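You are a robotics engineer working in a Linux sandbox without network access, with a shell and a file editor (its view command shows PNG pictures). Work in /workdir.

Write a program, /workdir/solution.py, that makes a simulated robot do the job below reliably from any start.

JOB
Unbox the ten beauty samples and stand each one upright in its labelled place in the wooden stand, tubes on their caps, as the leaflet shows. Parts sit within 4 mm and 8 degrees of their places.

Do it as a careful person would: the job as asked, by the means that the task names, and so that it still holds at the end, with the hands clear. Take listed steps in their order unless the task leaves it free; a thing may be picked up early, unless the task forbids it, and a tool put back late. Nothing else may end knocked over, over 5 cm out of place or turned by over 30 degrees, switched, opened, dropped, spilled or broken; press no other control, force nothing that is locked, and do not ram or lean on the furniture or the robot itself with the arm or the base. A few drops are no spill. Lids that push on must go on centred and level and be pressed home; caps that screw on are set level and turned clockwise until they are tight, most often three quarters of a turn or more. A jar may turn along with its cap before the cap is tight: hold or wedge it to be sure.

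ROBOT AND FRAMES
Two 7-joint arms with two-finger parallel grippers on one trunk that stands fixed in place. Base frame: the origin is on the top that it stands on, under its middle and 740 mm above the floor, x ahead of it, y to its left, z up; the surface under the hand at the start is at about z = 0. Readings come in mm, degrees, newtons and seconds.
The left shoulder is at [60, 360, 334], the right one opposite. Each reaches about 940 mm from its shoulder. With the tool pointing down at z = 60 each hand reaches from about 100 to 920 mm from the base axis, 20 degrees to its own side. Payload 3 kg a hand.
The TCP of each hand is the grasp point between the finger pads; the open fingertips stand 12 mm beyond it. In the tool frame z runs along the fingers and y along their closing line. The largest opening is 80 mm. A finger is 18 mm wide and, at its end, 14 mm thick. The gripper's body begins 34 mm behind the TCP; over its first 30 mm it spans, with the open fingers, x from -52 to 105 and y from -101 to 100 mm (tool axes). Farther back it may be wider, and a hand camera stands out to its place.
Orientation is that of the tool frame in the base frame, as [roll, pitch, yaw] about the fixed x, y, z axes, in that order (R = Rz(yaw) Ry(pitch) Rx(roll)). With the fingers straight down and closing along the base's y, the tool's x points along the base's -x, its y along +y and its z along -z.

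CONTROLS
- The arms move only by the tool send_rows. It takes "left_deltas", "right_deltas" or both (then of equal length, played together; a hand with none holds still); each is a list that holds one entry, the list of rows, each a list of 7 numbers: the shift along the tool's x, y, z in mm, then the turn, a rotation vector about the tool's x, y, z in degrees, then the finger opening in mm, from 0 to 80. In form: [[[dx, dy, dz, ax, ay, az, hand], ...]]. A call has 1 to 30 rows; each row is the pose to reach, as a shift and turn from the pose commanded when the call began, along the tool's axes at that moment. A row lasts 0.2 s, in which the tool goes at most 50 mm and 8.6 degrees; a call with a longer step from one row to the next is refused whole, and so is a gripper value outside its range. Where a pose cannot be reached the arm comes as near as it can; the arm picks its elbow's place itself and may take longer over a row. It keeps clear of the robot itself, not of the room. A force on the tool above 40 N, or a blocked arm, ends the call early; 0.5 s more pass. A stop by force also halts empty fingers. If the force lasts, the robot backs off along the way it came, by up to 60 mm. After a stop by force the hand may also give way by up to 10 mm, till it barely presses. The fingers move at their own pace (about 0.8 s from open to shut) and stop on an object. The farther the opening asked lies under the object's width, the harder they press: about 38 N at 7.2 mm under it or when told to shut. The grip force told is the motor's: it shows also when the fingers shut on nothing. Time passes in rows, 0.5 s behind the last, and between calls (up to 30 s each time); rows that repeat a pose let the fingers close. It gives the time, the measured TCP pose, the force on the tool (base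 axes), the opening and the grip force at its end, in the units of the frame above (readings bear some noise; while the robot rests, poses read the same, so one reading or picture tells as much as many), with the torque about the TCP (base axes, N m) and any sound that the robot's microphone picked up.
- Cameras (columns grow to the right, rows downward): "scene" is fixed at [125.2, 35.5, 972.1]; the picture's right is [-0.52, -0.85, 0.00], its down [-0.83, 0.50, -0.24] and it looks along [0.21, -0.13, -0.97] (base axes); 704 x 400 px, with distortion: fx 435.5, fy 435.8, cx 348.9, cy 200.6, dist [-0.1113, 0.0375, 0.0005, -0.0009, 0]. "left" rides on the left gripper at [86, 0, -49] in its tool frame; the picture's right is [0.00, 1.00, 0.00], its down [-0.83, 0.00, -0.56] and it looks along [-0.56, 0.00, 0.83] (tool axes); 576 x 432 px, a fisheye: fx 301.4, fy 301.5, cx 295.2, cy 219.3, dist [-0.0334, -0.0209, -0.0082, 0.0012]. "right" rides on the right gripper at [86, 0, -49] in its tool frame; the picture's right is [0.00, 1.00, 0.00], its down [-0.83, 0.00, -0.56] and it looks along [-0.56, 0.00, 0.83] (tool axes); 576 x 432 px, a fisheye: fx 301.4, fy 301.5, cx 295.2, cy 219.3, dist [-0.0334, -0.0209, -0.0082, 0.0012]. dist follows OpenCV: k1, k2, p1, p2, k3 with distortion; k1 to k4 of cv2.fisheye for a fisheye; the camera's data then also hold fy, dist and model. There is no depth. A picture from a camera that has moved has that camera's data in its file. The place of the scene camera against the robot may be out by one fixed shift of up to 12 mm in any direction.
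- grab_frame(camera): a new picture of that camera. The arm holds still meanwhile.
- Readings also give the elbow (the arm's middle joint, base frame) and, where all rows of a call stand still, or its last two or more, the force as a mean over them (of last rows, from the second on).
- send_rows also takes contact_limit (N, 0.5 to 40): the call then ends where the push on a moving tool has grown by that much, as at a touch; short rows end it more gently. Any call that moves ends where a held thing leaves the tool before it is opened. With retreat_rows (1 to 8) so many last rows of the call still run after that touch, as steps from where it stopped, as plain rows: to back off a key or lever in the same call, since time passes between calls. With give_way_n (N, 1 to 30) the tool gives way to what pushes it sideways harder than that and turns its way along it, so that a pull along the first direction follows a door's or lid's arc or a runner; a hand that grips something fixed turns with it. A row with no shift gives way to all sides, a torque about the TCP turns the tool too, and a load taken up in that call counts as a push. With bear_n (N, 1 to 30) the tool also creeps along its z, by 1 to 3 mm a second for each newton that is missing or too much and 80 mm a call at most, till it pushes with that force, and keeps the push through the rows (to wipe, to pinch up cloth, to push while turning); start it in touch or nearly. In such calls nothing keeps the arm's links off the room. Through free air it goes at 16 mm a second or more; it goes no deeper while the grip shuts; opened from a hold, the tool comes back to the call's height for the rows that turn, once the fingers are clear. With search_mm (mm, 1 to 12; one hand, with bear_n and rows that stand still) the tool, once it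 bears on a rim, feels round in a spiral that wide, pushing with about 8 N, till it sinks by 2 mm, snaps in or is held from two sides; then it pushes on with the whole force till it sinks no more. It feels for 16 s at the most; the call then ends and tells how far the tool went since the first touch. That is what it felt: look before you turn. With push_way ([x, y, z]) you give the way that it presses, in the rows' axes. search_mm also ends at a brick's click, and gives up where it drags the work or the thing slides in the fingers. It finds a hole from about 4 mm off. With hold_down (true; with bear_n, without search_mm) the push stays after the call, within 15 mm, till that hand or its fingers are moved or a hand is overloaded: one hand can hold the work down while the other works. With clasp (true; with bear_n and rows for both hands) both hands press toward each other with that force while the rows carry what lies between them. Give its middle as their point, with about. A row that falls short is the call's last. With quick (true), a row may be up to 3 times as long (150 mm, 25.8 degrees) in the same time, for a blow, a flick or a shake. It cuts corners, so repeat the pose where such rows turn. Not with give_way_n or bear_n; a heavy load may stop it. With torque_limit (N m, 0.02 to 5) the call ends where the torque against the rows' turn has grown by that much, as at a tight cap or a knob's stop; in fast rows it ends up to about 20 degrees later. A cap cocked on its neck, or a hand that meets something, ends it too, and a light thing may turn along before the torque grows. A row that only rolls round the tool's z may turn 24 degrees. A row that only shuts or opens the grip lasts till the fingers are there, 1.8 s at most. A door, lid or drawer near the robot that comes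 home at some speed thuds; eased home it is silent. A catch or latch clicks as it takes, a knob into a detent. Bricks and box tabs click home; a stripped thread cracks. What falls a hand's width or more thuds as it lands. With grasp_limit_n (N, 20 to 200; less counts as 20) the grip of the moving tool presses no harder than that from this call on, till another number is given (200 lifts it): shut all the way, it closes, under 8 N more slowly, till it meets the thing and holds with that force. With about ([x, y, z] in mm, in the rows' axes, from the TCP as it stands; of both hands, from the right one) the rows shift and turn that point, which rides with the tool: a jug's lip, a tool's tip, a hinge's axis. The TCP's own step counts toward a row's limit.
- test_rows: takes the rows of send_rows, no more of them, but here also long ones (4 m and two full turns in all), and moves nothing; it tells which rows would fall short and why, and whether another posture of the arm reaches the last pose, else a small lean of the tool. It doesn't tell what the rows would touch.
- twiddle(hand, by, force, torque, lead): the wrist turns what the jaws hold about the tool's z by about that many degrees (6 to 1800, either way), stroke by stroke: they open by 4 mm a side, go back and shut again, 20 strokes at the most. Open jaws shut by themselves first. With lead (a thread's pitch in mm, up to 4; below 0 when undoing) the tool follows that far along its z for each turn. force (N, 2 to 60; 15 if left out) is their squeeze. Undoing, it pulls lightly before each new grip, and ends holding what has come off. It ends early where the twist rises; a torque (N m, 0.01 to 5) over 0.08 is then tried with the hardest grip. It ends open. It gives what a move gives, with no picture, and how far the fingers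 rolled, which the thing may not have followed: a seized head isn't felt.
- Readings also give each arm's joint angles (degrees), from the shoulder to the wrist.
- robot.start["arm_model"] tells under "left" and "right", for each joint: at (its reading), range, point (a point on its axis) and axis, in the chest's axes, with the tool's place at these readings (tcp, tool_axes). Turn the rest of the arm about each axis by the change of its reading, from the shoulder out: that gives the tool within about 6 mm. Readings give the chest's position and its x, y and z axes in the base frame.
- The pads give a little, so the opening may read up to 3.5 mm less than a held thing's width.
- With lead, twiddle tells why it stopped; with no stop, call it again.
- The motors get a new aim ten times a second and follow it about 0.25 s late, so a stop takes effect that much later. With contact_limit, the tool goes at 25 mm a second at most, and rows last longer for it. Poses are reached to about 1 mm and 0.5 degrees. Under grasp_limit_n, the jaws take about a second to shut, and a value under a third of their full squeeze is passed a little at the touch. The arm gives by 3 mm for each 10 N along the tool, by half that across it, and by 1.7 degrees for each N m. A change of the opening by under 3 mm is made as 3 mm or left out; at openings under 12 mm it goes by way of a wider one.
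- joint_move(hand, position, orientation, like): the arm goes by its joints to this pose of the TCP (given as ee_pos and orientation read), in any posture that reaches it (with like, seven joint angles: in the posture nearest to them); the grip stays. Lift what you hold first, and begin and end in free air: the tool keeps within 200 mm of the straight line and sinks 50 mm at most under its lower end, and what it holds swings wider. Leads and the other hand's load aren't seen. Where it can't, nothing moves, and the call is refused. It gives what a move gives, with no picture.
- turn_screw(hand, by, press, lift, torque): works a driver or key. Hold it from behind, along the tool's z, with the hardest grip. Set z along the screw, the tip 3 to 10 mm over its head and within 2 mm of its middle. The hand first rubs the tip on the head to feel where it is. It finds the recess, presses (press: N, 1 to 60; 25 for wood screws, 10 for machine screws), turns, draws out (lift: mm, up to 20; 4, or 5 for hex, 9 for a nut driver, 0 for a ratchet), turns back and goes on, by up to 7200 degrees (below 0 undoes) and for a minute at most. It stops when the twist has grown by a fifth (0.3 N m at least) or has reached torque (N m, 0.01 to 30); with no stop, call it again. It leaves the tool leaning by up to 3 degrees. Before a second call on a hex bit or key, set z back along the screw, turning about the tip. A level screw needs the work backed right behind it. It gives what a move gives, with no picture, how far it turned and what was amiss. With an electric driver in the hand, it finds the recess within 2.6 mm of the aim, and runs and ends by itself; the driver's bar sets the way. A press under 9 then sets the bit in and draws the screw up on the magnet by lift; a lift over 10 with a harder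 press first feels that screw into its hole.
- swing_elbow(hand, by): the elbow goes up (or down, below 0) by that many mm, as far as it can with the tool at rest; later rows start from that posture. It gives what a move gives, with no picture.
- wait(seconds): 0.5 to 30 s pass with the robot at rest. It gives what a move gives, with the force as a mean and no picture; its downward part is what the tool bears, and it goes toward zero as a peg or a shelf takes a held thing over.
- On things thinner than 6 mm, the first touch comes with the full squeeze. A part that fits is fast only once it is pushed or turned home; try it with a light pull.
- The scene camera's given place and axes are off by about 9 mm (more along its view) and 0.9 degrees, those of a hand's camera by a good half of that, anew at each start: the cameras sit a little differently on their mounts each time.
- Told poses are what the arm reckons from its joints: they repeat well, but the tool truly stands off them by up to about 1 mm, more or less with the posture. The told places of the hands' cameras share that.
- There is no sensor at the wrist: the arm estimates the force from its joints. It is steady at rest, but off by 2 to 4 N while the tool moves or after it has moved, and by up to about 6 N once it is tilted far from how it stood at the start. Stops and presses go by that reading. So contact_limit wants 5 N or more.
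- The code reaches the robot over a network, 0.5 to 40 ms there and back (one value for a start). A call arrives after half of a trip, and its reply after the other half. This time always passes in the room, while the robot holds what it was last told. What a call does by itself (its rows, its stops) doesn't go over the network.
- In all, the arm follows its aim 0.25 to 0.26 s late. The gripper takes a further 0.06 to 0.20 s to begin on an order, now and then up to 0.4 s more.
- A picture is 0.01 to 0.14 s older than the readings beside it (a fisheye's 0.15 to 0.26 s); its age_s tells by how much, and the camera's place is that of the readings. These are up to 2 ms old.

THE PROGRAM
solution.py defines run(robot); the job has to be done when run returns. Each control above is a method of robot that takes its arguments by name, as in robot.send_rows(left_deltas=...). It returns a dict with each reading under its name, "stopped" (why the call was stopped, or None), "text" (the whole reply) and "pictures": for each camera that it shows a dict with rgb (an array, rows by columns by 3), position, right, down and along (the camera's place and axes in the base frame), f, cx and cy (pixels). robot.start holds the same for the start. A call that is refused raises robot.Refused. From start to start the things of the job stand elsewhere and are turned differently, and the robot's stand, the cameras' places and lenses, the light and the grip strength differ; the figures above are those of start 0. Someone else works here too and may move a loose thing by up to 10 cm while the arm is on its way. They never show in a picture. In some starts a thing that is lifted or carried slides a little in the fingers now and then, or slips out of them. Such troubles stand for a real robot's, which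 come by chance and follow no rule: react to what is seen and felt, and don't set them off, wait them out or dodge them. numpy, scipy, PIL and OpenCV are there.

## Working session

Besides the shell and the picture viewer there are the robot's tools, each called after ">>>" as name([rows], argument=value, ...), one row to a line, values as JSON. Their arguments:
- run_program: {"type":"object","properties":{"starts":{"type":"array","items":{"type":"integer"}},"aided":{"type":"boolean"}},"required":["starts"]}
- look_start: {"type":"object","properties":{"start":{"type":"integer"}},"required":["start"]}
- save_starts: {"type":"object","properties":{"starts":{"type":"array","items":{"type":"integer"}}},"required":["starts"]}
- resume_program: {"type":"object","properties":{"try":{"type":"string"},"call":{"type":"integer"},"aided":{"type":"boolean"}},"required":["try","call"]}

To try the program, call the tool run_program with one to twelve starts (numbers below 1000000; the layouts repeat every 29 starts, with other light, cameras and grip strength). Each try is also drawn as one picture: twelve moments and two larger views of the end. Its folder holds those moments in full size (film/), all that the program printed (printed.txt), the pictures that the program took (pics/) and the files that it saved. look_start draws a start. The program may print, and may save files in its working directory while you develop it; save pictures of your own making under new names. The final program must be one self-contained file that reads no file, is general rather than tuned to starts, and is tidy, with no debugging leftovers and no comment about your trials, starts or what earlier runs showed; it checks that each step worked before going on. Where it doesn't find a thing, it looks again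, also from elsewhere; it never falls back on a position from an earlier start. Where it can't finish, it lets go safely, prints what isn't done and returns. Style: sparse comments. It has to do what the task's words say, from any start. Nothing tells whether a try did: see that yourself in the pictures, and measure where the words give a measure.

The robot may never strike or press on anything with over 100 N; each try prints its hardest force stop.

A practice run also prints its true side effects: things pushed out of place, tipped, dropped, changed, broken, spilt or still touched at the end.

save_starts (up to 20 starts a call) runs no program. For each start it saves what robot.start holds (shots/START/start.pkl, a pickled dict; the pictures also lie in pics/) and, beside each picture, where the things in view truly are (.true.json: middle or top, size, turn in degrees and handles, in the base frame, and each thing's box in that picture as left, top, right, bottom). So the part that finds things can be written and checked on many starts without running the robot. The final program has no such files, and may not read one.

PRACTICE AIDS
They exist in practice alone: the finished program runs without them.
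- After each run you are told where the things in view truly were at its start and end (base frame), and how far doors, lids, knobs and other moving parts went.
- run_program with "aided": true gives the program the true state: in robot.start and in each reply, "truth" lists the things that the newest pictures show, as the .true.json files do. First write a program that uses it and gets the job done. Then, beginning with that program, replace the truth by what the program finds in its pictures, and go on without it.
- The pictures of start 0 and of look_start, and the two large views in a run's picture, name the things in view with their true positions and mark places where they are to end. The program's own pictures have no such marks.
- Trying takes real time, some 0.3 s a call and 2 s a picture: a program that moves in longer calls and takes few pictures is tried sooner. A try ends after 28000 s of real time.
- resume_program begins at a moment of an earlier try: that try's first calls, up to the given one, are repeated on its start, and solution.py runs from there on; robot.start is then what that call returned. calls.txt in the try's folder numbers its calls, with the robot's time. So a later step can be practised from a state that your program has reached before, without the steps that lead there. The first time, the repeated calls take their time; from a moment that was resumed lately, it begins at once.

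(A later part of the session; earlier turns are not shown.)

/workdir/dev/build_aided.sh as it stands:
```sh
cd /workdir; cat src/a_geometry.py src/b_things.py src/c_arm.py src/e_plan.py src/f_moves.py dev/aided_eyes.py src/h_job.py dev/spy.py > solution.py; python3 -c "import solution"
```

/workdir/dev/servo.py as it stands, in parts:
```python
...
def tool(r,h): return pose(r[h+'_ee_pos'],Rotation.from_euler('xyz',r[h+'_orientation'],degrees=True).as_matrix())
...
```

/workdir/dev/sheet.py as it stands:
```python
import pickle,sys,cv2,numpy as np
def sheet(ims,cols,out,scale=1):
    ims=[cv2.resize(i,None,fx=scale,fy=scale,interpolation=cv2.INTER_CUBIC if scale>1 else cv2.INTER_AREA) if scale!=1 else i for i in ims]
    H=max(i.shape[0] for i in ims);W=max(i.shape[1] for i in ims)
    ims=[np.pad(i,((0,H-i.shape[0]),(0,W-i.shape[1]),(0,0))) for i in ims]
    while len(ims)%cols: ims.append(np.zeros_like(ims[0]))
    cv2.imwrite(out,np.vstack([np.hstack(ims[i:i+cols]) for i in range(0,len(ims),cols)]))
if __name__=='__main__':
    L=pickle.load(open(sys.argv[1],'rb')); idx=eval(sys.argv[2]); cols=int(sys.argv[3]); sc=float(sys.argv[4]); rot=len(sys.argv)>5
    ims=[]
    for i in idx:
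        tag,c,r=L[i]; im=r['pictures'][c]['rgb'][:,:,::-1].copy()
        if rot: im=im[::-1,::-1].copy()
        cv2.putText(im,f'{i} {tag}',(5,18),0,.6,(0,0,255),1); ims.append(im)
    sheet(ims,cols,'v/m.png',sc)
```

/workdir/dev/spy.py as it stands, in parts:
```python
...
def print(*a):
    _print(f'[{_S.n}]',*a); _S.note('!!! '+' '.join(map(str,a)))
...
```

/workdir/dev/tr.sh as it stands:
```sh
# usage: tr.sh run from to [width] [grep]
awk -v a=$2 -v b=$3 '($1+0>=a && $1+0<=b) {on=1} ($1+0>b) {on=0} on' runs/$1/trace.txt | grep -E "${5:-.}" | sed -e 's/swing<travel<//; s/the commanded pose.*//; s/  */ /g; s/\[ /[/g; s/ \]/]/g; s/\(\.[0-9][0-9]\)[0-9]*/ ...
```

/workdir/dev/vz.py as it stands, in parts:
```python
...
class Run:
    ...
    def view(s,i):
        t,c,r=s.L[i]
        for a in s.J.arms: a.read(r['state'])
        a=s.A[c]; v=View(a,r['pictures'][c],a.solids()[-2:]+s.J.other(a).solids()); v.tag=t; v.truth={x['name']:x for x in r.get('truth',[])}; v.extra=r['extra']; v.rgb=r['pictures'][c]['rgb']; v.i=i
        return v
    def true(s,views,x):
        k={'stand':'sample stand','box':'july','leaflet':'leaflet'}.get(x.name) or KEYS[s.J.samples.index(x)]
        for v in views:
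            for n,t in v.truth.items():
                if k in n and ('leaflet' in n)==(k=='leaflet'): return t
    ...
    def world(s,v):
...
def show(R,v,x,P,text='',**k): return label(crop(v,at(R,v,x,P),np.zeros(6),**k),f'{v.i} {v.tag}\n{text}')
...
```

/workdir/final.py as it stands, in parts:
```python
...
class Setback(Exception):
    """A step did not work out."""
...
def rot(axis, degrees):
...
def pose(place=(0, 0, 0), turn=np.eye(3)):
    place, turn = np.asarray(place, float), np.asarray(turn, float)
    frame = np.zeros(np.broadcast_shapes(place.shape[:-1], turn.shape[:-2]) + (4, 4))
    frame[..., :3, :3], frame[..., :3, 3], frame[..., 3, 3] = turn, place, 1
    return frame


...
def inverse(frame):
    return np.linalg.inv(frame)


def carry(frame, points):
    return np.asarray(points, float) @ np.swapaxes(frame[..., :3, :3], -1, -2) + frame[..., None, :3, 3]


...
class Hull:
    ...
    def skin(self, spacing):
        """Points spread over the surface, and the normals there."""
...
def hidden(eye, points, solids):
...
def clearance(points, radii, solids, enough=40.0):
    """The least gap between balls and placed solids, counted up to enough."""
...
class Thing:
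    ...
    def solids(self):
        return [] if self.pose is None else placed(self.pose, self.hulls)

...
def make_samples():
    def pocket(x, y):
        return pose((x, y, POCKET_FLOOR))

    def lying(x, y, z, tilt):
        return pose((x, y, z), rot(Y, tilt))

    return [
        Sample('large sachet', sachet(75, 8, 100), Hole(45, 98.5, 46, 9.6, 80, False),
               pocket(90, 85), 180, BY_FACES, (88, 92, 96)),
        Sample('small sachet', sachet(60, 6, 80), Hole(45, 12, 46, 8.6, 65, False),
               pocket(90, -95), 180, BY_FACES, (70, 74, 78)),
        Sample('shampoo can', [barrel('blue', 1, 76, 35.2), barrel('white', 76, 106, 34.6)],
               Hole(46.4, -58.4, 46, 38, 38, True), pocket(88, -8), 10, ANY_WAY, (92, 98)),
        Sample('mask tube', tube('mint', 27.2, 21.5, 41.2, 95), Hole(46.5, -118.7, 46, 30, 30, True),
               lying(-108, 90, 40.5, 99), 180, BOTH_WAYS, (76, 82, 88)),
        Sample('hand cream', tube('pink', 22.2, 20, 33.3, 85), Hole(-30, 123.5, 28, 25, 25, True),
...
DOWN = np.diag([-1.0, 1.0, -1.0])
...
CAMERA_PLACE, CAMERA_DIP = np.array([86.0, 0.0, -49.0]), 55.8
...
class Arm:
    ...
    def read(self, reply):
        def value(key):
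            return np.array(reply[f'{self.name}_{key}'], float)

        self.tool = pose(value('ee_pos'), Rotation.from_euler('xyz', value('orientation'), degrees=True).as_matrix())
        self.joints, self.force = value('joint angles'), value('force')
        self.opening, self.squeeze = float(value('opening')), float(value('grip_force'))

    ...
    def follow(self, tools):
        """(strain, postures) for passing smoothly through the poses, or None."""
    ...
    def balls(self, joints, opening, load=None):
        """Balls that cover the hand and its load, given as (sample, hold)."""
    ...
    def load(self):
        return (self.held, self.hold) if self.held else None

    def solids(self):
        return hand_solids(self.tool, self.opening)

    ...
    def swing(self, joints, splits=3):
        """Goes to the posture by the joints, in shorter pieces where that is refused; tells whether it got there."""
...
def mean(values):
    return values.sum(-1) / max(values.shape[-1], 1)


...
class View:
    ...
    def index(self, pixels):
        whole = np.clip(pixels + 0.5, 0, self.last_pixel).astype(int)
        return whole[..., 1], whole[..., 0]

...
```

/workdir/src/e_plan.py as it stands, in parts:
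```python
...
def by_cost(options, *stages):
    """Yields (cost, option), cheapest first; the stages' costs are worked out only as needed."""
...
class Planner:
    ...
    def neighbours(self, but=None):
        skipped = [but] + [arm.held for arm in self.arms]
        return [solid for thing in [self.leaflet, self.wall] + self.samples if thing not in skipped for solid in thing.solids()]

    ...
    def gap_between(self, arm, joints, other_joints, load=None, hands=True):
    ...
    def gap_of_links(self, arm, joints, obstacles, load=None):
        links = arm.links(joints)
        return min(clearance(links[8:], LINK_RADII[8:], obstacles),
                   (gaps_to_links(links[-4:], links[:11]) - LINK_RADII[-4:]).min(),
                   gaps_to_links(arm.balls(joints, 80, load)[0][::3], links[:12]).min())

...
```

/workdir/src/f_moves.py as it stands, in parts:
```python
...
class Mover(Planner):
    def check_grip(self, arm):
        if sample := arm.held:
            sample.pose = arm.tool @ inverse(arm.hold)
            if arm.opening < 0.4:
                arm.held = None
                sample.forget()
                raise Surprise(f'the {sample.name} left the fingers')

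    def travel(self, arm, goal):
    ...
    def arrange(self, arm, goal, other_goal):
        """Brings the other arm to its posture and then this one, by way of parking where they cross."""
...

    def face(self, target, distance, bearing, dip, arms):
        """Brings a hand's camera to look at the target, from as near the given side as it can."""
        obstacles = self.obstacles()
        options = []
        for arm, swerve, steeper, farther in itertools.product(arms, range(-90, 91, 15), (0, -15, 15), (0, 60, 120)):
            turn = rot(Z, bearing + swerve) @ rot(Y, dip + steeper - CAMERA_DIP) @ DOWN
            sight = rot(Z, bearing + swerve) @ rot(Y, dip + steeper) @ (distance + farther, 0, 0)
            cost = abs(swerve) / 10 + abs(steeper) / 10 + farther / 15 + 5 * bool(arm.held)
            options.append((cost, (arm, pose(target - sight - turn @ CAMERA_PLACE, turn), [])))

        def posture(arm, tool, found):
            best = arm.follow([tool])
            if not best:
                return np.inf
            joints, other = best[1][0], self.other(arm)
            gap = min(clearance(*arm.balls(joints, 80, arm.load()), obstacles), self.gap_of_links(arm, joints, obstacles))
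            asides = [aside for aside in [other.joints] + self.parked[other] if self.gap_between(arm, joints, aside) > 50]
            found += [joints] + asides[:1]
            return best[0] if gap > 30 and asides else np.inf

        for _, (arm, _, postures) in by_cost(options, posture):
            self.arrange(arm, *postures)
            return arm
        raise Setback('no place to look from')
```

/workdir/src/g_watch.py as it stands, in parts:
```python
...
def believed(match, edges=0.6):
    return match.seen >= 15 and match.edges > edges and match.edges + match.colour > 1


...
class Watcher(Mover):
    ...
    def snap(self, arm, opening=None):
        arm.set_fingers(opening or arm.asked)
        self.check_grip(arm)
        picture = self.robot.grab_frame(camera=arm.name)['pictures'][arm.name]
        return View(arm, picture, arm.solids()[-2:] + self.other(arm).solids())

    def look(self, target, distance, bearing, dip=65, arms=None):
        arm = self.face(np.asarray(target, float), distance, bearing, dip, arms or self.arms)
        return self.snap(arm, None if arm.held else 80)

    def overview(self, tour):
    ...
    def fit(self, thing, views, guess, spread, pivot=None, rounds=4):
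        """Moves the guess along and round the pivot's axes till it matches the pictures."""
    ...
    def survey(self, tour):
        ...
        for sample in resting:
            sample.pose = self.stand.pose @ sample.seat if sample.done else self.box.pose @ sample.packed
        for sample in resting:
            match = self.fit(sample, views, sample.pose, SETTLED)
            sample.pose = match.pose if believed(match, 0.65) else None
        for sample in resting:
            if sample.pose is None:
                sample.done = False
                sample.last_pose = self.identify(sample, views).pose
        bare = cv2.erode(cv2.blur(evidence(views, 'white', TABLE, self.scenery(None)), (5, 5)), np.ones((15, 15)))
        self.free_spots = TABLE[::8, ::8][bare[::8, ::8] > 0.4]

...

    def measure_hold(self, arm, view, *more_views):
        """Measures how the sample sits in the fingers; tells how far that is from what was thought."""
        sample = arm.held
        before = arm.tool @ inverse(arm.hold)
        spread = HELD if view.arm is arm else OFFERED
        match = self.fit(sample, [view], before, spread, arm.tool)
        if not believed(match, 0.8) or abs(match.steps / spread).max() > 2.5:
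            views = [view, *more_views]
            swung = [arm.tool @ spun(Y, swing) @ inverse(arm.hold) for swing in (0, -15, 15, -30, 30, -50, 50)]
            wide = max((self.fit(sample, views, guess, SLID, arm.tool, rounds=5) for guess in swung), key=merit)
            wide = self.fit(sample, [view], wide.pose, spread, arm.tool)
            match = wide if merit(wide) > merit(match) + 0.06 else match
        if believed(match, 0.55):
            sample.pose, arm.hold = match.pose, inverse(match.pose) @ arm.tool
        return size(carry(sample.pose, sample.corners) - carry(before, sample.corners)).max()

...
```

```bash
cd /workdir; sed -n 860,1145p runs/014_start31/trace.txt | grep -E "fit |CONTACT|!!!|PIC" | grep -v "no way to" | sed -e 's/swing<travel<//; s/the commanded pose.*//; s/  */ /g; s/\[ /[/g; s/ \]/]/g; s/\(\.[0-9][0-9]\)[0-9]*/\1/g; s/set_fingers/sf/; s/measure_/m_/g; s/identify/id/; s/\(n[0-9]*\) \[[^]]*\]/\1/; s/large sachet/LS/' | cut -c1-130 | awk '/id<find/ {n++; if (n%3) next} {print}' | head -120
```

```text
478 PIC 113 r snap<look<around<find
 fit id<find LS v2 e0.45 c0.71 s0.47 n303 at[403.4 -120.6 73.7] err[-1.6 -22.6 -6.3] tilt4/68
 fit id<find LS v2 e0.51 c0.66 s0.52 n307 at[399.9 -127.4 74.3] err[-5.1 -29.4 -5.7] tilt3/68
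 fit search<id<find LS v2 e0.45 c0.87 s0.56 n406 at[413.9 -63.6 52.5] err[8.9 34.4 -27.5] tilt4/68
 fit search<id<find LS v2 e0.57 c0.45 s0.34 n90 at[389.8 414.2 46.6] err[-15.2 512.2 -33.4] tilt14/68
481 PIC 114 r snap<look<around<find
487 PIC 115 l snap<look<around<find
 fit id<find LS v2 e0.64 c0.84 s0.51 n371 at[403.4 -117.3 74.9] err[-1.6 -19.3 -5.1] tilt6/68
 fit id<find LS v2 e0.51 c0.78 s0.40 n355 at[404.4 -117.7 74.6] err[-0.6 -19.7 -5.4] tilt1/68
 fit search<id<find LS v2 e0.51 c0.42 s0.32 n243 at[524.3 182. 35.7] err[119.3 280. -44.3] tilt23/68
 fit search<id<find LS v2 e0.40 c0.48 s0.48 n118 at[429.8 421.6 41.7] err[24.8 519.6 -38.3] tilt14/68
490 PIC 116 r snap<look<overview<find
493 PIC 117 l snap<look<overview<find
496 PIC 118 r snap<look<overview<find
501 PIC 119 l snap<look<overview<find
 fit id<find LS v4 e0.56 c0.76 s0.59 n408 at[402.2 -120.4 73.3] err[-2.8 -22.4 -6.7] tilt0/68
 fit id<find LS v4 e0.56 c0.76 s0.61 n410 at[402.3 -121. 73.5] err[-2.7 -23. -6.5] tilt1/68
 fit search<id<find LS v4 e0.63 c0.88 s0.35 n725 at[403.4 -84.3 98.2] err[-1.6 13.7 18.2] tilt14/68
 fit search<id<find LS v4 e0.63 c0.55 s0.59 n181 at[410.5 686.8 50.5] err[5.5 784.8 -29.5] tilt4/68
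507 PIC 120 r snap<look<around<find
510 PIC 121 r snap<look<around<find
 fit id<find LS v2 e0.57 c0.83 s0.46 n309 at[404.2 -115.9 75.9] err[-0.8 -17.9 -4.1] tilt2/68
 fit id<find LS v2 e0.57 c0.79 s0.49 n308 at[402.5 -116.2 75.4] err[-2.5 -18.2 -4.6] tilt1/68
 fit search<id<find LS v2 e0.43 c0.76 s0.37 n466 at[431.6 -66. 47.6] err[26.6 32. -32.4] tilt14/68
 fit search<id<find LS v2 e0.87 c0.70 s0.54 n116 at[408.5 377.8 5.1] err[3.5 475.8 -74.9] tilt96/68
513 PIC 122 r snap<look<overview<find
516 PIC 123 l snap<look<overview<find
519 PIC 124 r snap<look<overview<find
522 PIC 125 l snap<look<overview<find
525 PIC 126 r snap<look<overview<find
528 PIC 127 l snap<look<overview<find
 fit id<find LS v6 e0.58 c0.78 s0.47 n529 at[404.5 -120. 76.2] err[-0.5 -22. -3.8] tilt3/68
 fit id<find LS v6 e0.57 c0.69 s0.47 n527 at[404.5 -119.9 76.5] err[-0.5 -21.9 -3.5] tilt3/68
 fit search<id<find LS v6 e0.59 c0.79 s0.45 n738 at[407.3 -69.5 98.] err[2.3 28.5 18.] tilt27/68
 fit search<id<find LS v6 e0.53 c0.79 s0.44 n754 at[407.8 -92.7 91.3] err[2.8 5.3 11.3] tilt20/68
531 PIC 128 r snap<look<around<find
534 PIC 129 r snap<look<around<find
 fit id<find LS v2 e0.56 c0.79 s0.46 n305 at[402.2 -116.4 75.3] err[-2.8 -18.4 -4.7] tilt1/68
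 fit id<find LS v2 e0.49 c0.81 s0.45 n302 at[404.3 -120. 74.4] err[-0.7 -22. -5.6] tilt5/68
 fit search<id<find LS v2 e0.37 c0.78 s0.33 n495 at[429.2 -63.3 47.3] err[24.2 34.7 -32.7] tilt10/68
 fit search<id<find LS v2 e0.17 c0.41 s0.45 n114 at[509.1 229.9 44.] err[104.1 327.9 -36.] tilt14/68
!!! the LS is nowhere to be seen
537 PIC 130 r snap<look<around<find
540 PIC 131 r snap<look<around<find
 fit id<find LS v2 e0.47 c0.81 s0.46 n308 at[403.6 -115.2 75.] err[-1.4 -17.2 -5.] tilt4/68
 fit id<find LS v2 e0.46 c0.82 s0.48 n309 at[403.1 -114.4 75.7] err[-1.9 -16.4 -4.3] tilt2/68
 fit search<id<find LS v2 e0.46 c0.86 s0.39 n529 at[436.3 -65.3 47.3] err[31.3 32.7 -32.7] tilt19/68
 fit search<id<find LS v2 e0.53 c0.90 s0.27 n464 at[407.2 -85.2 93.8] err[2.2 12.8 13.8] tilt19/68
543 PIC 132 r snap<look<around<find
546 PIC 133 r snap<look<around<find
 fit id<find LS v2 e0.59 c0.83 s0.47 n304 at[403.9 -115.2 74.4] err[-1.1 -17.2 -5.6] tilt4/68
 fit id<find LS v2 e0.57 c0.77 s0.47 n307 at[401.5 -118. 75.3] err[-3.5 -20. -4.7] tilt2/68
 fit search<id<find LS v2 e0.48 c0.75 s0.37 n470 at[433.3 -67.3 43.2] err[28.3 30.7 -36.8] tilt15/68
 fit search<id<find LS v2 e0.45 c0.46 s0.45 n230 at[520.5 180.8 39.1] err[115.5 278.8 -40.9] tilt24/68
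549 PIC 134 r snap<look<overview<find
552 PIC 135 l snap<look<overview<find
555 PIC 136 r snap<look<overview<find
560 PIC 137 l snap<look<overview<find
 fit id<find LS v4 e0.55 c0.77 s0.58 n411 at[402.2 -119.8 73.2] err[-2.8 -21.8 -6.8] tilt1/68
 fit id<find LS v4 e0.57 c0.76 s0.57 n405 at[404.3 -120.1 73.7] err[-0.7 -22.1 -6.3] tilt5/68
 fit search<id<find LS v4 e0.47 c0.62 s0.31 n744 at[395.7 -69.5 92.1] err[-9.3 28.5 12.1] tilt7/68
 fit search<id<find LS v4 e0.93 c0.71 s0.66 n99 at[688.8 -645.7 44.6] err[283.8 -547.7 -35.4] tilt54/68
563 PIC 138 r snap<look<around<find
566 PIC 139 r snap<look<around<find
 fit id<find LS v2 e0.00 c0.00 s0.00 n0 at[403.5 -120.6 75.4] err[-1.5 -22.6 -4.6] tilt3/68
 fit id<find LS v2 e0.00 c0.00 s0.00 n0 at[403.5 -120.6 75.4] err[-1.5 -22.6 -4.6] tilt3/68
 fit search<id<find LS v2 e0.04 c0.28 s0.26 n383 at[544.2 -478. 50.4] err[139.2 -380. -29.6] tilt1/68
 fit search<id<find LS v2 e0.25 c0.32 s0.33 n558 at[672.3 -535. 5.7] err[267.3 -437. -74.3] tilt53/68
569 PIC 140 l snap<look<check_all
572 PIC 141 l snap<look<check_all
577 PIC 142 l snap<look<check_all
 fit m_stand<check_all stand v1 e0.90 c0.75 s0.06 n588 at[354.8 -218.8 22.7] err[-1.2 0.2 -0.3] tilt0/0
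 fit inspect<check_all small sachet v3 e0.93 c0.79 s0.24 n377 at[399.8 -206.7 66.4] err[-0.2 1.3 0.4] tilt0/0
 fit inspect<check_all shampoo can v3 e0.90 c0.61 s0.44 n565 at[401.3 -276.4 77.3] err[0.3 0.6 -1.7] tilt0/0
 fit inspect<check_all mask tube v3 e0.94 c0.79 s0.00 n423 at[402. -338. 72.6] err[0. 0. -1.4] tilt0/0
 fit inspect<check_all hand cream v3 e0.93 c0.75 s0.19 n413 at[324. -95.6 50.8] err[-1. 0.4 -0.2] tilt2/0
 fit inspect<check_all nail polish v3 e0.93 c0.68 s0.16 n380 at[325.7 -148.1 41.9] err[-0.3 0.9 -0.1] tilt0/0
 fit inspect<check_all scent vial v3 e0.93 c0.81 s0.37 n329 at[324.8 -195.1 39.8] err[-0.2 0.9 -0.2] tilt1/0
 fit inspect<check_all lipstick v3 e0.96 c0.67 s0.07 n405 at[325.7 -237.4 42.5] err[-0.3 0.6 -0.5] tilt1/0
 fit inspect<check_all lip balm v3 e0.95 c0.66 s0.00 n200 at[324.9 -285.7 25.5] err[-1.1 0.3 -1.5] tilt1/0
 fit inspect<check_all serum carton v3 e0.83 c0.67 s0.47 n336 at[325.2 -342. 44.8] err[0.2 0. -1.2] tilt1/0
580 PIC 143 l snap<look<check_all
583 PIC 144 l snap<look<check_all
586 PIC 145 l snap<look<check_all
 fit m_stand<check_all stand v1 e0.91 c0.82 s0.04 n583 at[355. -219. 22.5] err[-1. 0. -0.5] tilt0/0
 fit inspect<check_all small sachet v3 e0.96 c0.85 s0.22 n381 at[399.6 -206.9 66.4] err[-0.4 1.1 0.4] tilt0/0
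 fit inspect<check_all shampoo can v3 e0.89 c0.68 s0.45 n569 at[400.9 -276.5 77.6] err[-0.1 0.5 -1.4] tilt1/0
 fit inspect<check_all mask tube v3 e0.94 c0.82 s0.00 n422 at[401.7 -337.9 72.6] err[-0.3 0.1 -1.4] tilt1/0
 fit inspect<check_all hand cream v3 e0.94 c0.73 s0.18 n414 at[323.7 -96.1 51.1] err[-1.3 -0.1 0.1] tilt3/0
 fit inspect<check_all nail polish v3 e0.91 c0.65 s0.13 n388 at[325.5 -148.3 42.] err[-0.5 0.7 -0.] tilt0/0
 fit inspect<check_all scent vial v3 e0.90 c0.79 s0.49 n337 at[324.5 -195.3 40.2] err[-0.5 0.7 0.2] tilt1/0
 fit inspect<check_all lipstick v3 e0.92 c0.65 s0.08 n407 at[325.2 -237.3 42.4] err[-0.8 0.7 -0.6] tilt0/0
 fit inspect<check_all lip balm v3 e0.96 c0.69 s0.00 n202 at[324.8 -285.7 25.7] err[-1.2 0.3 -1.3] tilt2/0
 fit inspect<check_all serum carton v3 e0.80 c0.67 s0.48 n335 at[325. -342. 44.8] err[0. -0. -1.2] tilt1/0
!!! Not in their places: LS, hand cream.
!!! real 491 cpu 126 pics 146 t 826.5 refused 4
```

```bash
cd /workdir; grep -E "sf<close_on|set_fingers<close_on" runs/014_start31/trace.txt | sed -e 's/q\[[^]]*\]//' | cut -c1-140; python3 - <<'E'
import json,glob
f=sorted(glob.glob('shots/0/**/*scene*.true.json',recursive=True))
print(f)
for t in json.load(open(f[0])):
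    print({k:v for k,v in t.items() if k!='box'})
E
```

```text
56 t85.1 send r set_fingers<close_on<take p[445.8 212.6  93.7]  F[-0.2, -0.3, 1.2] op5.5  
88 t123.1 send r set_fingers<close_on<take p[446.   28.4  75.9]  F[0.3, 1.0, 3.1] op4.0  
136 t184.2 send r set_fingers<close_on<take p[ 406.3 -216.5   89. ]  F[-1.5, -0.6, 3.1] op4.6  
173 t240.2 send r set_fingers<close_on<take p[ 362.2 -472.5   71.6]  F[0.7, 0.6, 1.8] op4.0  
209 t286.9 send l set_fingers<close_on<take p[444.4 117.7  94.2]  F[0.3, 0.0, 1.3] op33.4  
238 t330.7 send r set_fingers<close_on<take p[259.6 215.   42.3]  F[-0.3, -0.9, 3.0] op25.6  
251 t352.3 send l set_fingers<close_on<hand_over p[420.5  57.1 346.5]  F[-0.7, -2.3, 2.1] op12.2  
284 t403.8 send l set_fingers<close_on<take p[264.   38.1  40.5]  F[-0.6, -1.3, 0.4] op20.6  
297 t422.8 send r set_fingers<close_on<hand_over p[420.3 -52.9 344.1]  F[-1.9, -3.0, 3.2] op29.6  
327 t464.9 send l set_fingers<close_on<take p[382.6  25.8  66.4]  F[0.2, -0.3, 0.1] op13.9  
351 t494.3 send l set_fingers<close_on<take p[385.5 225.7  61.4]  F[-0.5, 0.8, -0.6] op15.8  
375 t522.4 send l set_fingers<close_on<take p[383.7  90.4  72. ]  F[-0.4, -2.3, 0.2] op19.3  
399 t557.1 send l set_fingers<close_on<take p[383.1 159.1  44.7]  F[0.3, -1.6, -0.7] op32.8  
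430 t601.5 send r set_fingers<close_on<take p[281.1 125.   40.2]  F[0.3, -1.2, 0.8] op30.9  
443 t620.8 send l set_fingers<close_on<hand_over p[419.5  46.8 336.8]  F[-0.2, -2.6, 1.8] op30.2  
['shots/0/pics/000_scene.true.json']Traceback (most recent call last):
  File "<stdin>", line 5, in <module>
AttributeError: 'str' object has no attribute 'items'
```

```bash
cd /workdir; python3 - <<'E'
import json
d=json.load(open('shots/0/pics/000_scene.true.json'))
for t in (d if isinstance(d,list) else d.get('things') or list(d.values())[-1]):
    print({k:v for k,v in t.items() if k!='box'})
E
cat > dev/t11.py <<'E'
from vz import *
R=Run('014_start31')
ims=[]
for i in (15,19,130,131,140,141):
    v=R.view(i); R.world(v)
    x=R.J.samples[0 if i<135 else 1]
    P=v.extra['poses'][x.name]
    if P is None: P=R.J.stand.pose@x.seat
    ims.append(show(R,v,x,P,over=(i>135 or i==15),W=400,H=420))
cv2.imwrite('/workdir/v/a.png',np.vstack([np.hstack(ims[:3]),np.hstack(ims[3:])]))
E
dev/py dev/t11.py
```

```text
{'name': 'large taming cream sachet', 'centre': [446.0, 160.0, 54.0], 'size': [75.0, 8.0, 100.0], 'yaw': -90.0, 'tilt': 0, 'foot_top_z': [4.0, 104.0]}
{'name': 'small taming cream sachet', 'centre': [446.0, -20.0, 44.0], 'size': [60.0, 6.0, 80.0], 'yaw': -90.0, 'tilt': 0, 'foot_top_z': [4.0, 84.0]}
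{'name': 'dry shampoo can', 'centre': [444.0, 67.0, 57.0], 'size': [35.0, 35.0, 106.0], 'yaw': -90.0, 'tilt': 0, 'foot_top_z': [4.0, 110.0]}
{'name': 'mint mask tube', 'centre': [295.0, 165.0, 33.0], 'size': [39.0, 27.0, 95.0], 'yaw': -90.0, 'tilt': 99, 'foot_top_z': [12.0, 54.0]}
{'name': 'mini hand cream tube', 'centre': [294.0, -13.0, 32.0], 'size': [32.0, 22.0, 85.0], 'yaw': -90.0, 'tilt': 99, 'foot_top_z': [14.0, 49.0]}
{'name': 'square polish bottle', 'centre': [384.0, -25.0, 38.0], 'size': [28.0, 28.0, 68.0], 'yaw': -90.0, 'tilt': 0, 'foot_top_z': [4.0, 72.0]}
{'name': 'scent vial', 'centre': [386.0, 175.0, 36.0], 'size': [17.0, 17.0, 64.0], 'yaw': -90.0, 'tilt': 0, 'foot_top_z': [4.0, 68.0]}
{'name': 'square lipstick', 'centre': [335.0, -90.0, 35.0], 'size': [20.0, 20.0, 70.0], 'yaw': -166.0, 'tilt': 0, 'foot_top_z': [0.0, 70.0]}
{'name': 'lip balm pot', 'centre': [384.0, 110.0, 23.0], 'size': [34.0, 34.0, 38.0], 'yaw': -90.0, 'tilt': 0, 'foot_top_z': [4.0, 42.0]}
{'name': 'serum carton', 'centre': [293.0, 75.0, 34.0], 'size': [32.0, 20.0, 75.0], 'yaw': -90.0, 'tilt': 90, 'foot_top_z': [24.0, 44.0]}
{'name': 'sample stand leaflet', 'centre': [610.0, -89.0, 133.0], 'size': [420.0, 193.0, 265.0], 'yaw': -89.0, 'tilt': 0, 'foot_top_z': [0.0, 265.0]}
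{'name': 'sample stand', 'centre': [356.0, -270.0, 23.0], 'size': [300.0, 150.0, 46.0], 'yaw': -90.0, 'tilt': 0, 'foot_top_z': [0.0, 46.0]}
{'name': 'open july box', 'centre': [356.0, 75.0, 17.0], 'size': [290.0, 256.0, 34.0], 'yaw': -90.0, 'tilt': 0, 'foot_top_z': [0.0, 34.0]}
```

View /workdir/v/a.png

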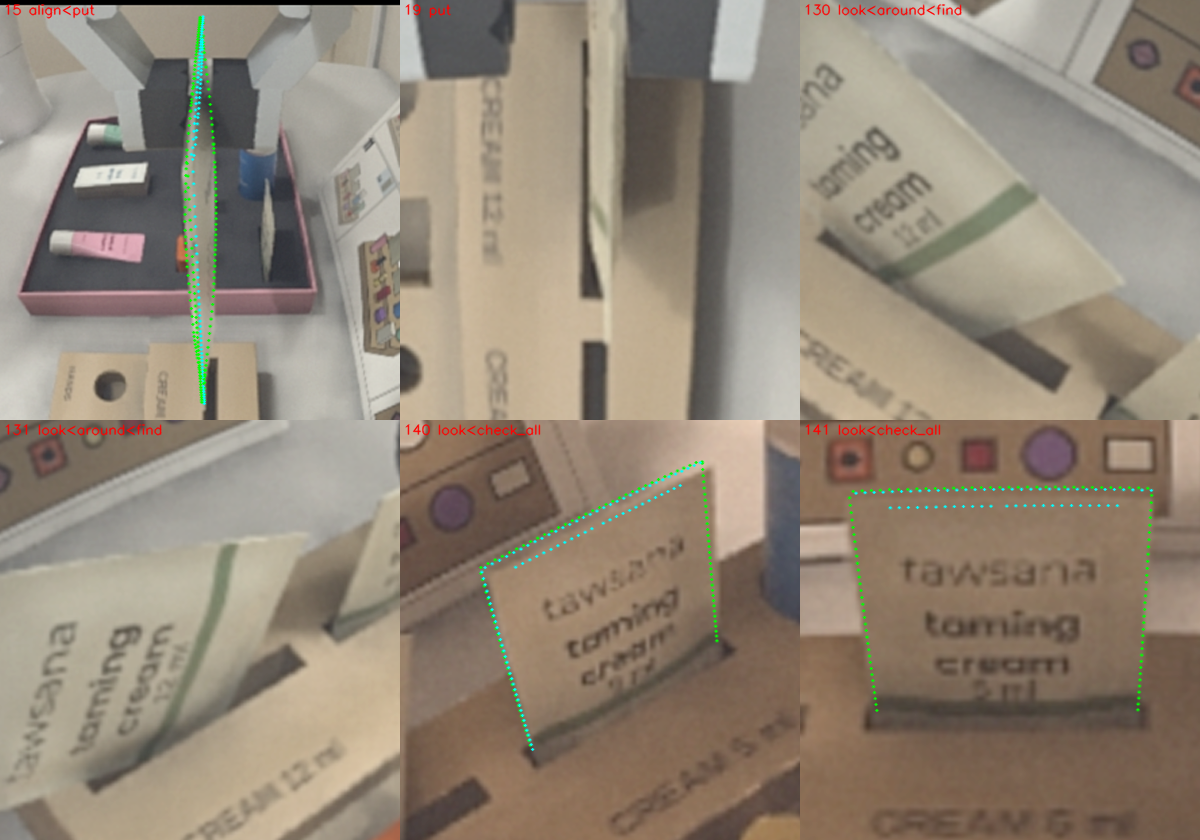

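```bash
cd /workdir; sed -n 157,428p runs/014_start31/trace.txt | grep -E "lower|inspect|sight|release|!!!|close_on|measure_hold" | sed -e 's/swing<travel<//; s/the commanded pose.*//; s/  */ /g; s/\[ /[/g; s/ \]/]/g; s/\(\.[0-9][0-9]\)[0-9]*/\1/g; s/set_fingers/sf/; s/measure_/m_/g; s/identify/id/; s/\(n[0-9]*\) \[[^]]*\]/\1/; s/small sachet/SS/; s/q\[[^]]*\]//' | cut -c1-150 | awk '/m_hold/ {last=$0; next} {if (last) print last; last=""; print}'; grep -n "sachet" runs/012_start*/printed.txt runs/011*/printed.txt | head -20
```

```text
84 t117.9 send r sf<snap<sight<take p[445.8 30.7 145.1]  F[-0.5, -0.4, 0.7] op14.3 
85 PIC 21 r snap<sight<take
 fit sight<take SS v1 e0.85 c0.52 s0.00 n264 at[446.1 28.5 45.3] err[0.1 -1.5 1.3] tilt1/0
87 t121.9 send r go<close_on<take p[446. 28.3 75.6]  F[0.0, 0.7, 2.3] op14.3 
88 t123.1 send r sf<close_on<take p[446. 28.4 75.9]  F[0.3, 1.0, 3.1] op4.0 
 fit m_hold<align<put SS v1 e0.80 c0.70 s0.12 n287 at[403.8 -206.7 101.] err[-0.2 3.3 -3.] tilt3/16
99 t138.2 send r lower<put p[405.6 -218.6 108.9]  F[-0.1, -2.2, 2.1] op4.0 stopped in row 10 (right hand): CONTACT; 
 == lower right -> 8.86 1.0s
 fit m_hold<align<put SS v1 e0.65 c0.74 s0.13 n270 at[401.3 -218.9 86.8] err[-0.7 -8.9 -17.2] tilt48/15
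104 t144.7 send r lower<put p[404.9 -217.7 108.8]  F[-0.5, -1.9, 4.6] op4.0 stopped in row 11 (right hand): CONTACT; 
 == lower right -> 6.23 1.2s
105 t145.7 send r sf<release<put p[404.8 -217.7 108.7]  F[-0.3, -1.3, 2.9] op14.1 
106 t147.4 send r rise<release<put p[404.8 -218.4 180.2]  F[-0.7, -0.5, 0.9] op14.1 
 fit inspect<put SS v1 e0.81 c0.90 s0.47 n251 at[403.3 -204.9 66.4] err[-1.7 9.1 -7.6] tilt4/22
119 t163.1 send r sf<snap<sight<take p[406. -219.5 159.6]  F[-0.9, -1.2, 0.9] op14.5 
120 PIC 30 r snap<sight<take
 fit sight<take SS v1 e0.92 c0.95 s0.22 n196 at[404.4 -216.2 62.1] err[-0.6 -2.2 -11.9] tilt23/22
!!! the SS has been moved
132 t179.5 send r sf<snap<sight<take p[405.8 -219.3 159.6]  F[0.4, -1.9, 2.2] op13.9 
133 PIC 34 r snap<sight<take
 fit sight<take SS v1 e0.77 c0.89 s0.39 n250 at[403.4 -206.3 61.1] err[-1.6 7.7 -12.9] tilt21/22
135 t183.3 send r go<close_on<take p[406.4 -216.5 88.9]  F[-1.1, -0.5, 3.0] op13.9 
136 t184.2 send r sf<close_on<take p[406.3 -216.5 89.]  F[-1.5, -0.6, 3.1] op4.6 
 fit m_hold<align<put SS v1 e0.81 c0.82 s0.14 n219 at[403.6 -199.5 100.7] err[-0.4 9.5 -6.3] tilt18/4
147 t200.5 send r lower<put p[405.4 -212.6 100.1]  F[-0.3, 0.0, 2.5] op4.6 stopped in row 9 (right hand): CONTACT; 
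 == lower right -> 11.66 1.2s
 fit m_hold<align<put SS v1 e0.80 c0.75 s0.17 n206 at[402.4 -209.2 106.] err[-0.6 1.8 -1.] tilt3/3
!!! the SS has slid in the fingers
 fit m_hold<set_down SS v1 e0.85 c0.85 s0.15 n207 at[359.2 -470.1 207.3] err[-2.8 0.9 1.3] tilt1/1
156 t214.4 send r lower<set_down p[363.8 -473.2 55.5]  F[-0.6, -0.2, -0.1] op4.6 stopped in row 9 (right hand): CONTACT; 
 == lower right -> 5.65 1.3s
157 t215.4 send r sf<release<set_down p[363.8 -473.2 55.5]  F[-0.4, -0.1, 0.0] op14.7 
158 t217.7 send r rise<release<set_down p[364.2 -474. 177.5]  F[-0.2, 0.4, 0.2] op14.7 
169 t235.3 send r sf<snap<sight<take p[361.6 -470.8 140.9]  F[0.2, -0.4, 0.8] op14.5 
170 PIC 43 r snap<sight<take
 fit sight<take SS v1 e0.80 c0.87 s0.11 n315 at[362.7 -472.5 41.5] err[0.7 -1.5 1.5] tilt1/0
172 t239.1 send r go<close_on<take p[362.2 -472.4 71.5]  F[0.7, 0.7, 1.9] op14.5 
173 t240.2 send r sf<close_on<take p[362.2 -472.5 71.6]  F[0.7, 0.6, 1.8] op4.0 
 fit m_hold<align<put SS v1 e0.76 c0.72 s0.15 n273 at[403.4 -209.9 93.6] err[-0.6 -2.9 2.6] tilt4/3
184 t253.8 send r lower<put p[405.4 -210.4 123.3]  F[0.3, -0.9, 1.4] op2.3 stopped in row 3 (right hand): CONTACT; 
 == lower right -> 22.31 0.6s
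 fit m_hold<align<put SS v1 e0.73 c0.73 s0.12 n275 at[402.9 -207.8 97.] err[-0.1 -1.8 1.] tilt5/5
189 t259.3 send r lower<put p[405.9 -211.6 123.4]  F[-0.6, -1.0, 1.8] op2.3 stopped in row 5 (right hand): CONTACT; 
 == lower right -> 20.29 0.8s
 fit m_hold<align<put SS v1 e0.75 c0.65 s0.14 n288 at[402.2 -208.2 96.1] err[0.2 -1.2 -0.9] tilt14/5
194 t266.2 send r lower<put p[405. -212.4 107.2]  F[-0.4, 1.0, 1.5] op2.3 stopped in row 12 (right hand): CONTACT; 
 == lower right -> 2.99 1.6s
195 t267.6 send r sf<release<put p[404.9 -212.4 107.2]  F[-0.3, 0.6, 0.9] op14.5 
196 t269.3 send r rise<release<put p[404.9 -212.4 179.1]  F[-0.1, -0.1, 0.8] op14.5 
 fit inspect<put SS v1 e0.76 c0.76 s0.36 n232 at[400.5 -209.6 67.1] err[-0.5 -1.6 1.1] tilt1/0
runs/012_start15/printed.txt:1:  after small sachet [1. 0. 0.] 3 -90.0
runs/012_start20/printed.txt:1:  after large sachet [2.  0.5 0. ] 3 -90.0
runs/011_start15/printed.txt:1:  hover large sachet [ 0.5 -0.3  0.1] 2 -90.0
runs/011_start15/printed.txt:2:  after large sachet [-1.  -0.5  0. ] 1 -90.0
runs/011_start15/printed.txt:3:  hover small sachet [-0.5 -0.4 -0.6] 3 -90.0
runs/011_start15/printed.txt:4:  after small sachet [-1.  0.  0.] 0 -90.0
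runs/011_start28/printed.txt:1:  hover large sachet [ 0.7 -0.7 -1.1] 3 -90.0
runs/011_start28/printed.txt:2:  after large sachet [-1.  -1.5  0. ] 0 -90.0
runs/011_start28/printed.txt:3:  hover small sachet [ 0.2  0.1 -0.3] 3 -90.0
runs/011_start28/printed.txt:4:  after small sachet [0. 0. 0.] 0 -90.0
```

```bash
cd /workdir; cp -r src src_ctx4; python3 - <<'E'
import re
def sub(f,a,b):
    s=open(f).read(); assert s.count(a)==1,(f,a,s.count(a)); open(f,'w').write(s.replace(a,b))
def cut(f,a,b,new):
    s=open(f).read(); i=s.index(a); j=s.index(b,i) if b else len(s); open(f,'w').write(s[:i]+new+s[j:])
cut('src/f_moves.py',"\n    def face(self",None,'')
s=open('src/e_plan.py').read()
s+='''
    def plan_look(self, points, distance, bearings, dip, arms, other_stays=False):
        """(arm, its posture, the other's posture) for a picture of the points from one of the (cost, bearing)."""
        obstacles, target = self.obstacles(), np.mean(points, 0)
        options = []
        for arm, (cost, bearing), steeper, farther in itertools.product(arms, bearings, (0, -15, 15), (0, 60, 120)):
            turn = rot(Z, bearing) @ rot(Y, dip + steeper - CAMERA_DIP) @ DOWN
            sight = rot(Z, bearing) @ rot(Y, dip + steeper) @ (distance + farther, 0, 0)
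            cost += abs(steeper) / 10 + farther / 15 + 5 * bool(arm.held)
            options.append((cost, (arm, pose(target - sight - turn @ CAMERA_PLACE, turn), [])))

        def blocked(arm, tool, _):
            blockers = self.neighbours() + self.other(arm).solids() * other_stays
            return 10 * hidden(carry(tool, [CAMERA_PLACE])[0], points, blockers).mean()

        def posture(arm, tool, found):
            best = arm.follow([tool])
            if not best:
                return np.inf
            joints, other = best[1][0], self.other(arm)
            gap = min(clearance(*arm.balls(joints, 80, arm.load()), obstacles), self.gap_of_links(arm, joints, obstacles))
            asides = [other.joints] + self.parked[other] * (not other_stays)
            asides = [aside for aside in asides if self.gap_between(arm, joints, aside) > 50]
            found += [joints] + asides[:1]
            return best[0] if gap > 30 and asides else np.inf

        for _, (arm, _, postures) in by_cost(options, blocked, posture):
            return arm, *postures
        raise Setback('no place to look from')

    def plan_side_look(self, holder):
        """A look by the other hand across the plane in which the held sample can slide and swing."""
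        sample = holder.held
        closing = np.degrees(np.arctan2(holder.tool[Y, Y], holder.tool[X, Y]))
        bearings = [(abs(abs(swerve) - 30) / 10, closing + side + swerve) for side in (0, 180) for swerve in range(-60, 61, 15)]
        return self.plan_look(carry(sample.pose, sample.skin[::20]), 260, bearings, 35, [self.other(holder)], True)[:2]
'''
open('src/e_plan.py','w').write(s)
sub('src/g_watch.py','''        arm = self.face(np.asarray(target, float), distance, bearing, dip, arms or self.arms)
        return self.snap(arm, None if arm.held else 80)
''','''        bearings = [(abs(swerve) / 10, bearing + swerve) for swerve in range(-90, 91, 15)]
        arm, *postures = self.plan_look(np.array([target], float), distance, bearings, dip, arms or self.arms)
        self.arrange(arm, *postures)
        return self.snap(arm, None if arm.held else 80)

    def side_views(self, holder):
        """The other hand's picture of the held sample, if it can take one, tied to this hand by way of the stand."""
        try:
            arm, joints = self.plan_side_look(holder)
        except Setback:
            return []
        aside = arm.joints
        self.travel(arm, joints)
        view = self.snap(arm, 80)
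        self.travel(arm, aside)
        self.check_grip(holder)
        match = self.fit(self.stand, [view], self.stand.pose, (2, 2, 2, 0.2, 0.2, 0.3))
        if match.seen > 150 and believed(match, 0.7):
            view.tool = self.stand.pose @ inverse(match.pose) @ view.tool
        return [view]
''')
E
cat dev/mock.py
```

```text
import sys,pickle,time,numpy as np
sys.path.insert(0,'/workdir/dev')
from lay import layout
def load(*parts):
    ns={}
    for p in parts: exec(compile(open(f'/workdir/src/{p}.py').read(),f'/workdir/src/{p}.py','exec'),ns)
    return ns
KEYS=['large','small','shampoo','mask','hand cream','polish','vial','lipstick','balm','serum']
def tpose(ns,t,length=None):
    R=ns['rot'](2,t['yaw']+90)@ns['rot'](1,t['tilt'] if t['tilt']>30 else 0)
    return ns['pose'](np.array(t['centre'])-R[:,2]*t['size'][2]/2,R)
def set_truth(ns,J,T):
    P=ns['pose'];rot=ns['rot']
    for n,t in T.items():
        if n=='sample stand': J.stand.pose=tpose(ns,t)
        elif 'july' in n: J.box.pose=tpose(ns,t)
        elif 'leaflet' in n:
            J.leaflet.pose=P(t['centre'][:2]+[0],rot(2,t['yaw']+90))@P((-96.5,0,0),rot(1,27)); J.wall.pose=P((t['centre'][0]+105,0,0))
        else:
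            for k,s in zip(KEYS,J.samples):
                if k in n: s.pose=tpose(ns,t)
    if J.stand.pose is None: J.stand.pose=P((0,-345,0))@J.box.pose
    if J.box.pose is None: J.box.pose=P((0,345,0))@J.stand.pose
class R0:
    def __init__(s,n): s.start=pickle.load(open(f'/workdir/shots/{n}/start.pkl','rb'))
if __name__=='__main__':
    ns=load('a_geometry','b_things','c_arm','e_plan'); globals().update({k:v for k,v in ns.items() if k[0]!='_'})
    for n in eval(sys.argv[1]):
        J=Planner(R0(n)); set_truth(ns,J,layout(n)); print('layout',n,J.stand.pose[:2,3],flush=True)
        for s in J.samples:
            t=time.time()
            try: r=J.plan_take(s)
            except Setback as e: print('  ',e); s.pose=J.stand.pose@s.seat; continue
            gap=lambda r,at,play,d:round(float(clearance(*hand_balls(raised(at@hold_of(r.grasp),d),opening_for(s,r.grasp,play)),J.obstacles(s))),1)
            ag=lambda r:round(float(J.gap_between(r.arm,r.top,r.other_posture)))
            g=lambda r:tuple(round(float(x)) for x in r.grasp[:4])
            g0=gap(r,s.pose,4.5,0); txt=f'take {r.arm.name[0]}{g(r)} gap {g0} arms {ag(r)} {r.top.round().astype(int)}'; a=r.arm; a.held,a.hold=s,hold_of(r.grasp); p=J.plan_put(a); bad=g0<2.5 or ag(r)<30 or a.strain(r.top)>8
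            if not p and (m:=J.plan_meeting(a)):
                a.held=None; a=J.other(a); a.held,a.hold=s,hold_of(m.grasp); p=J.plan_put(a); txt+=' meet'
            if p:
                g1=gap(p.reach,J.stand.pose@s.seat,2,p.drop); turn=round((p.reach.grasp.way-grasp_of(a.hold).way)%360)%360
                txt+=f' put {a.name[0]}{g(p.reach)} gap {g1} arms {ag(p.reach)} turn {turn} drop {p.drop} {p.reach.top.round().astype(int)}'; bad|=g1<2.5 or ag(p.reach)<30 or turn!=0 or a.strain(p.reach.top)>8
            else: txt+=' NO PUT'; bad=True
            if bad or len(sys.argv)>2: print(f'  {s.name:13s}{time.time()-t:4.1f}s',txt,flush=True)
            a.held=None; s.pose=J.stand.pose@s.seat
```

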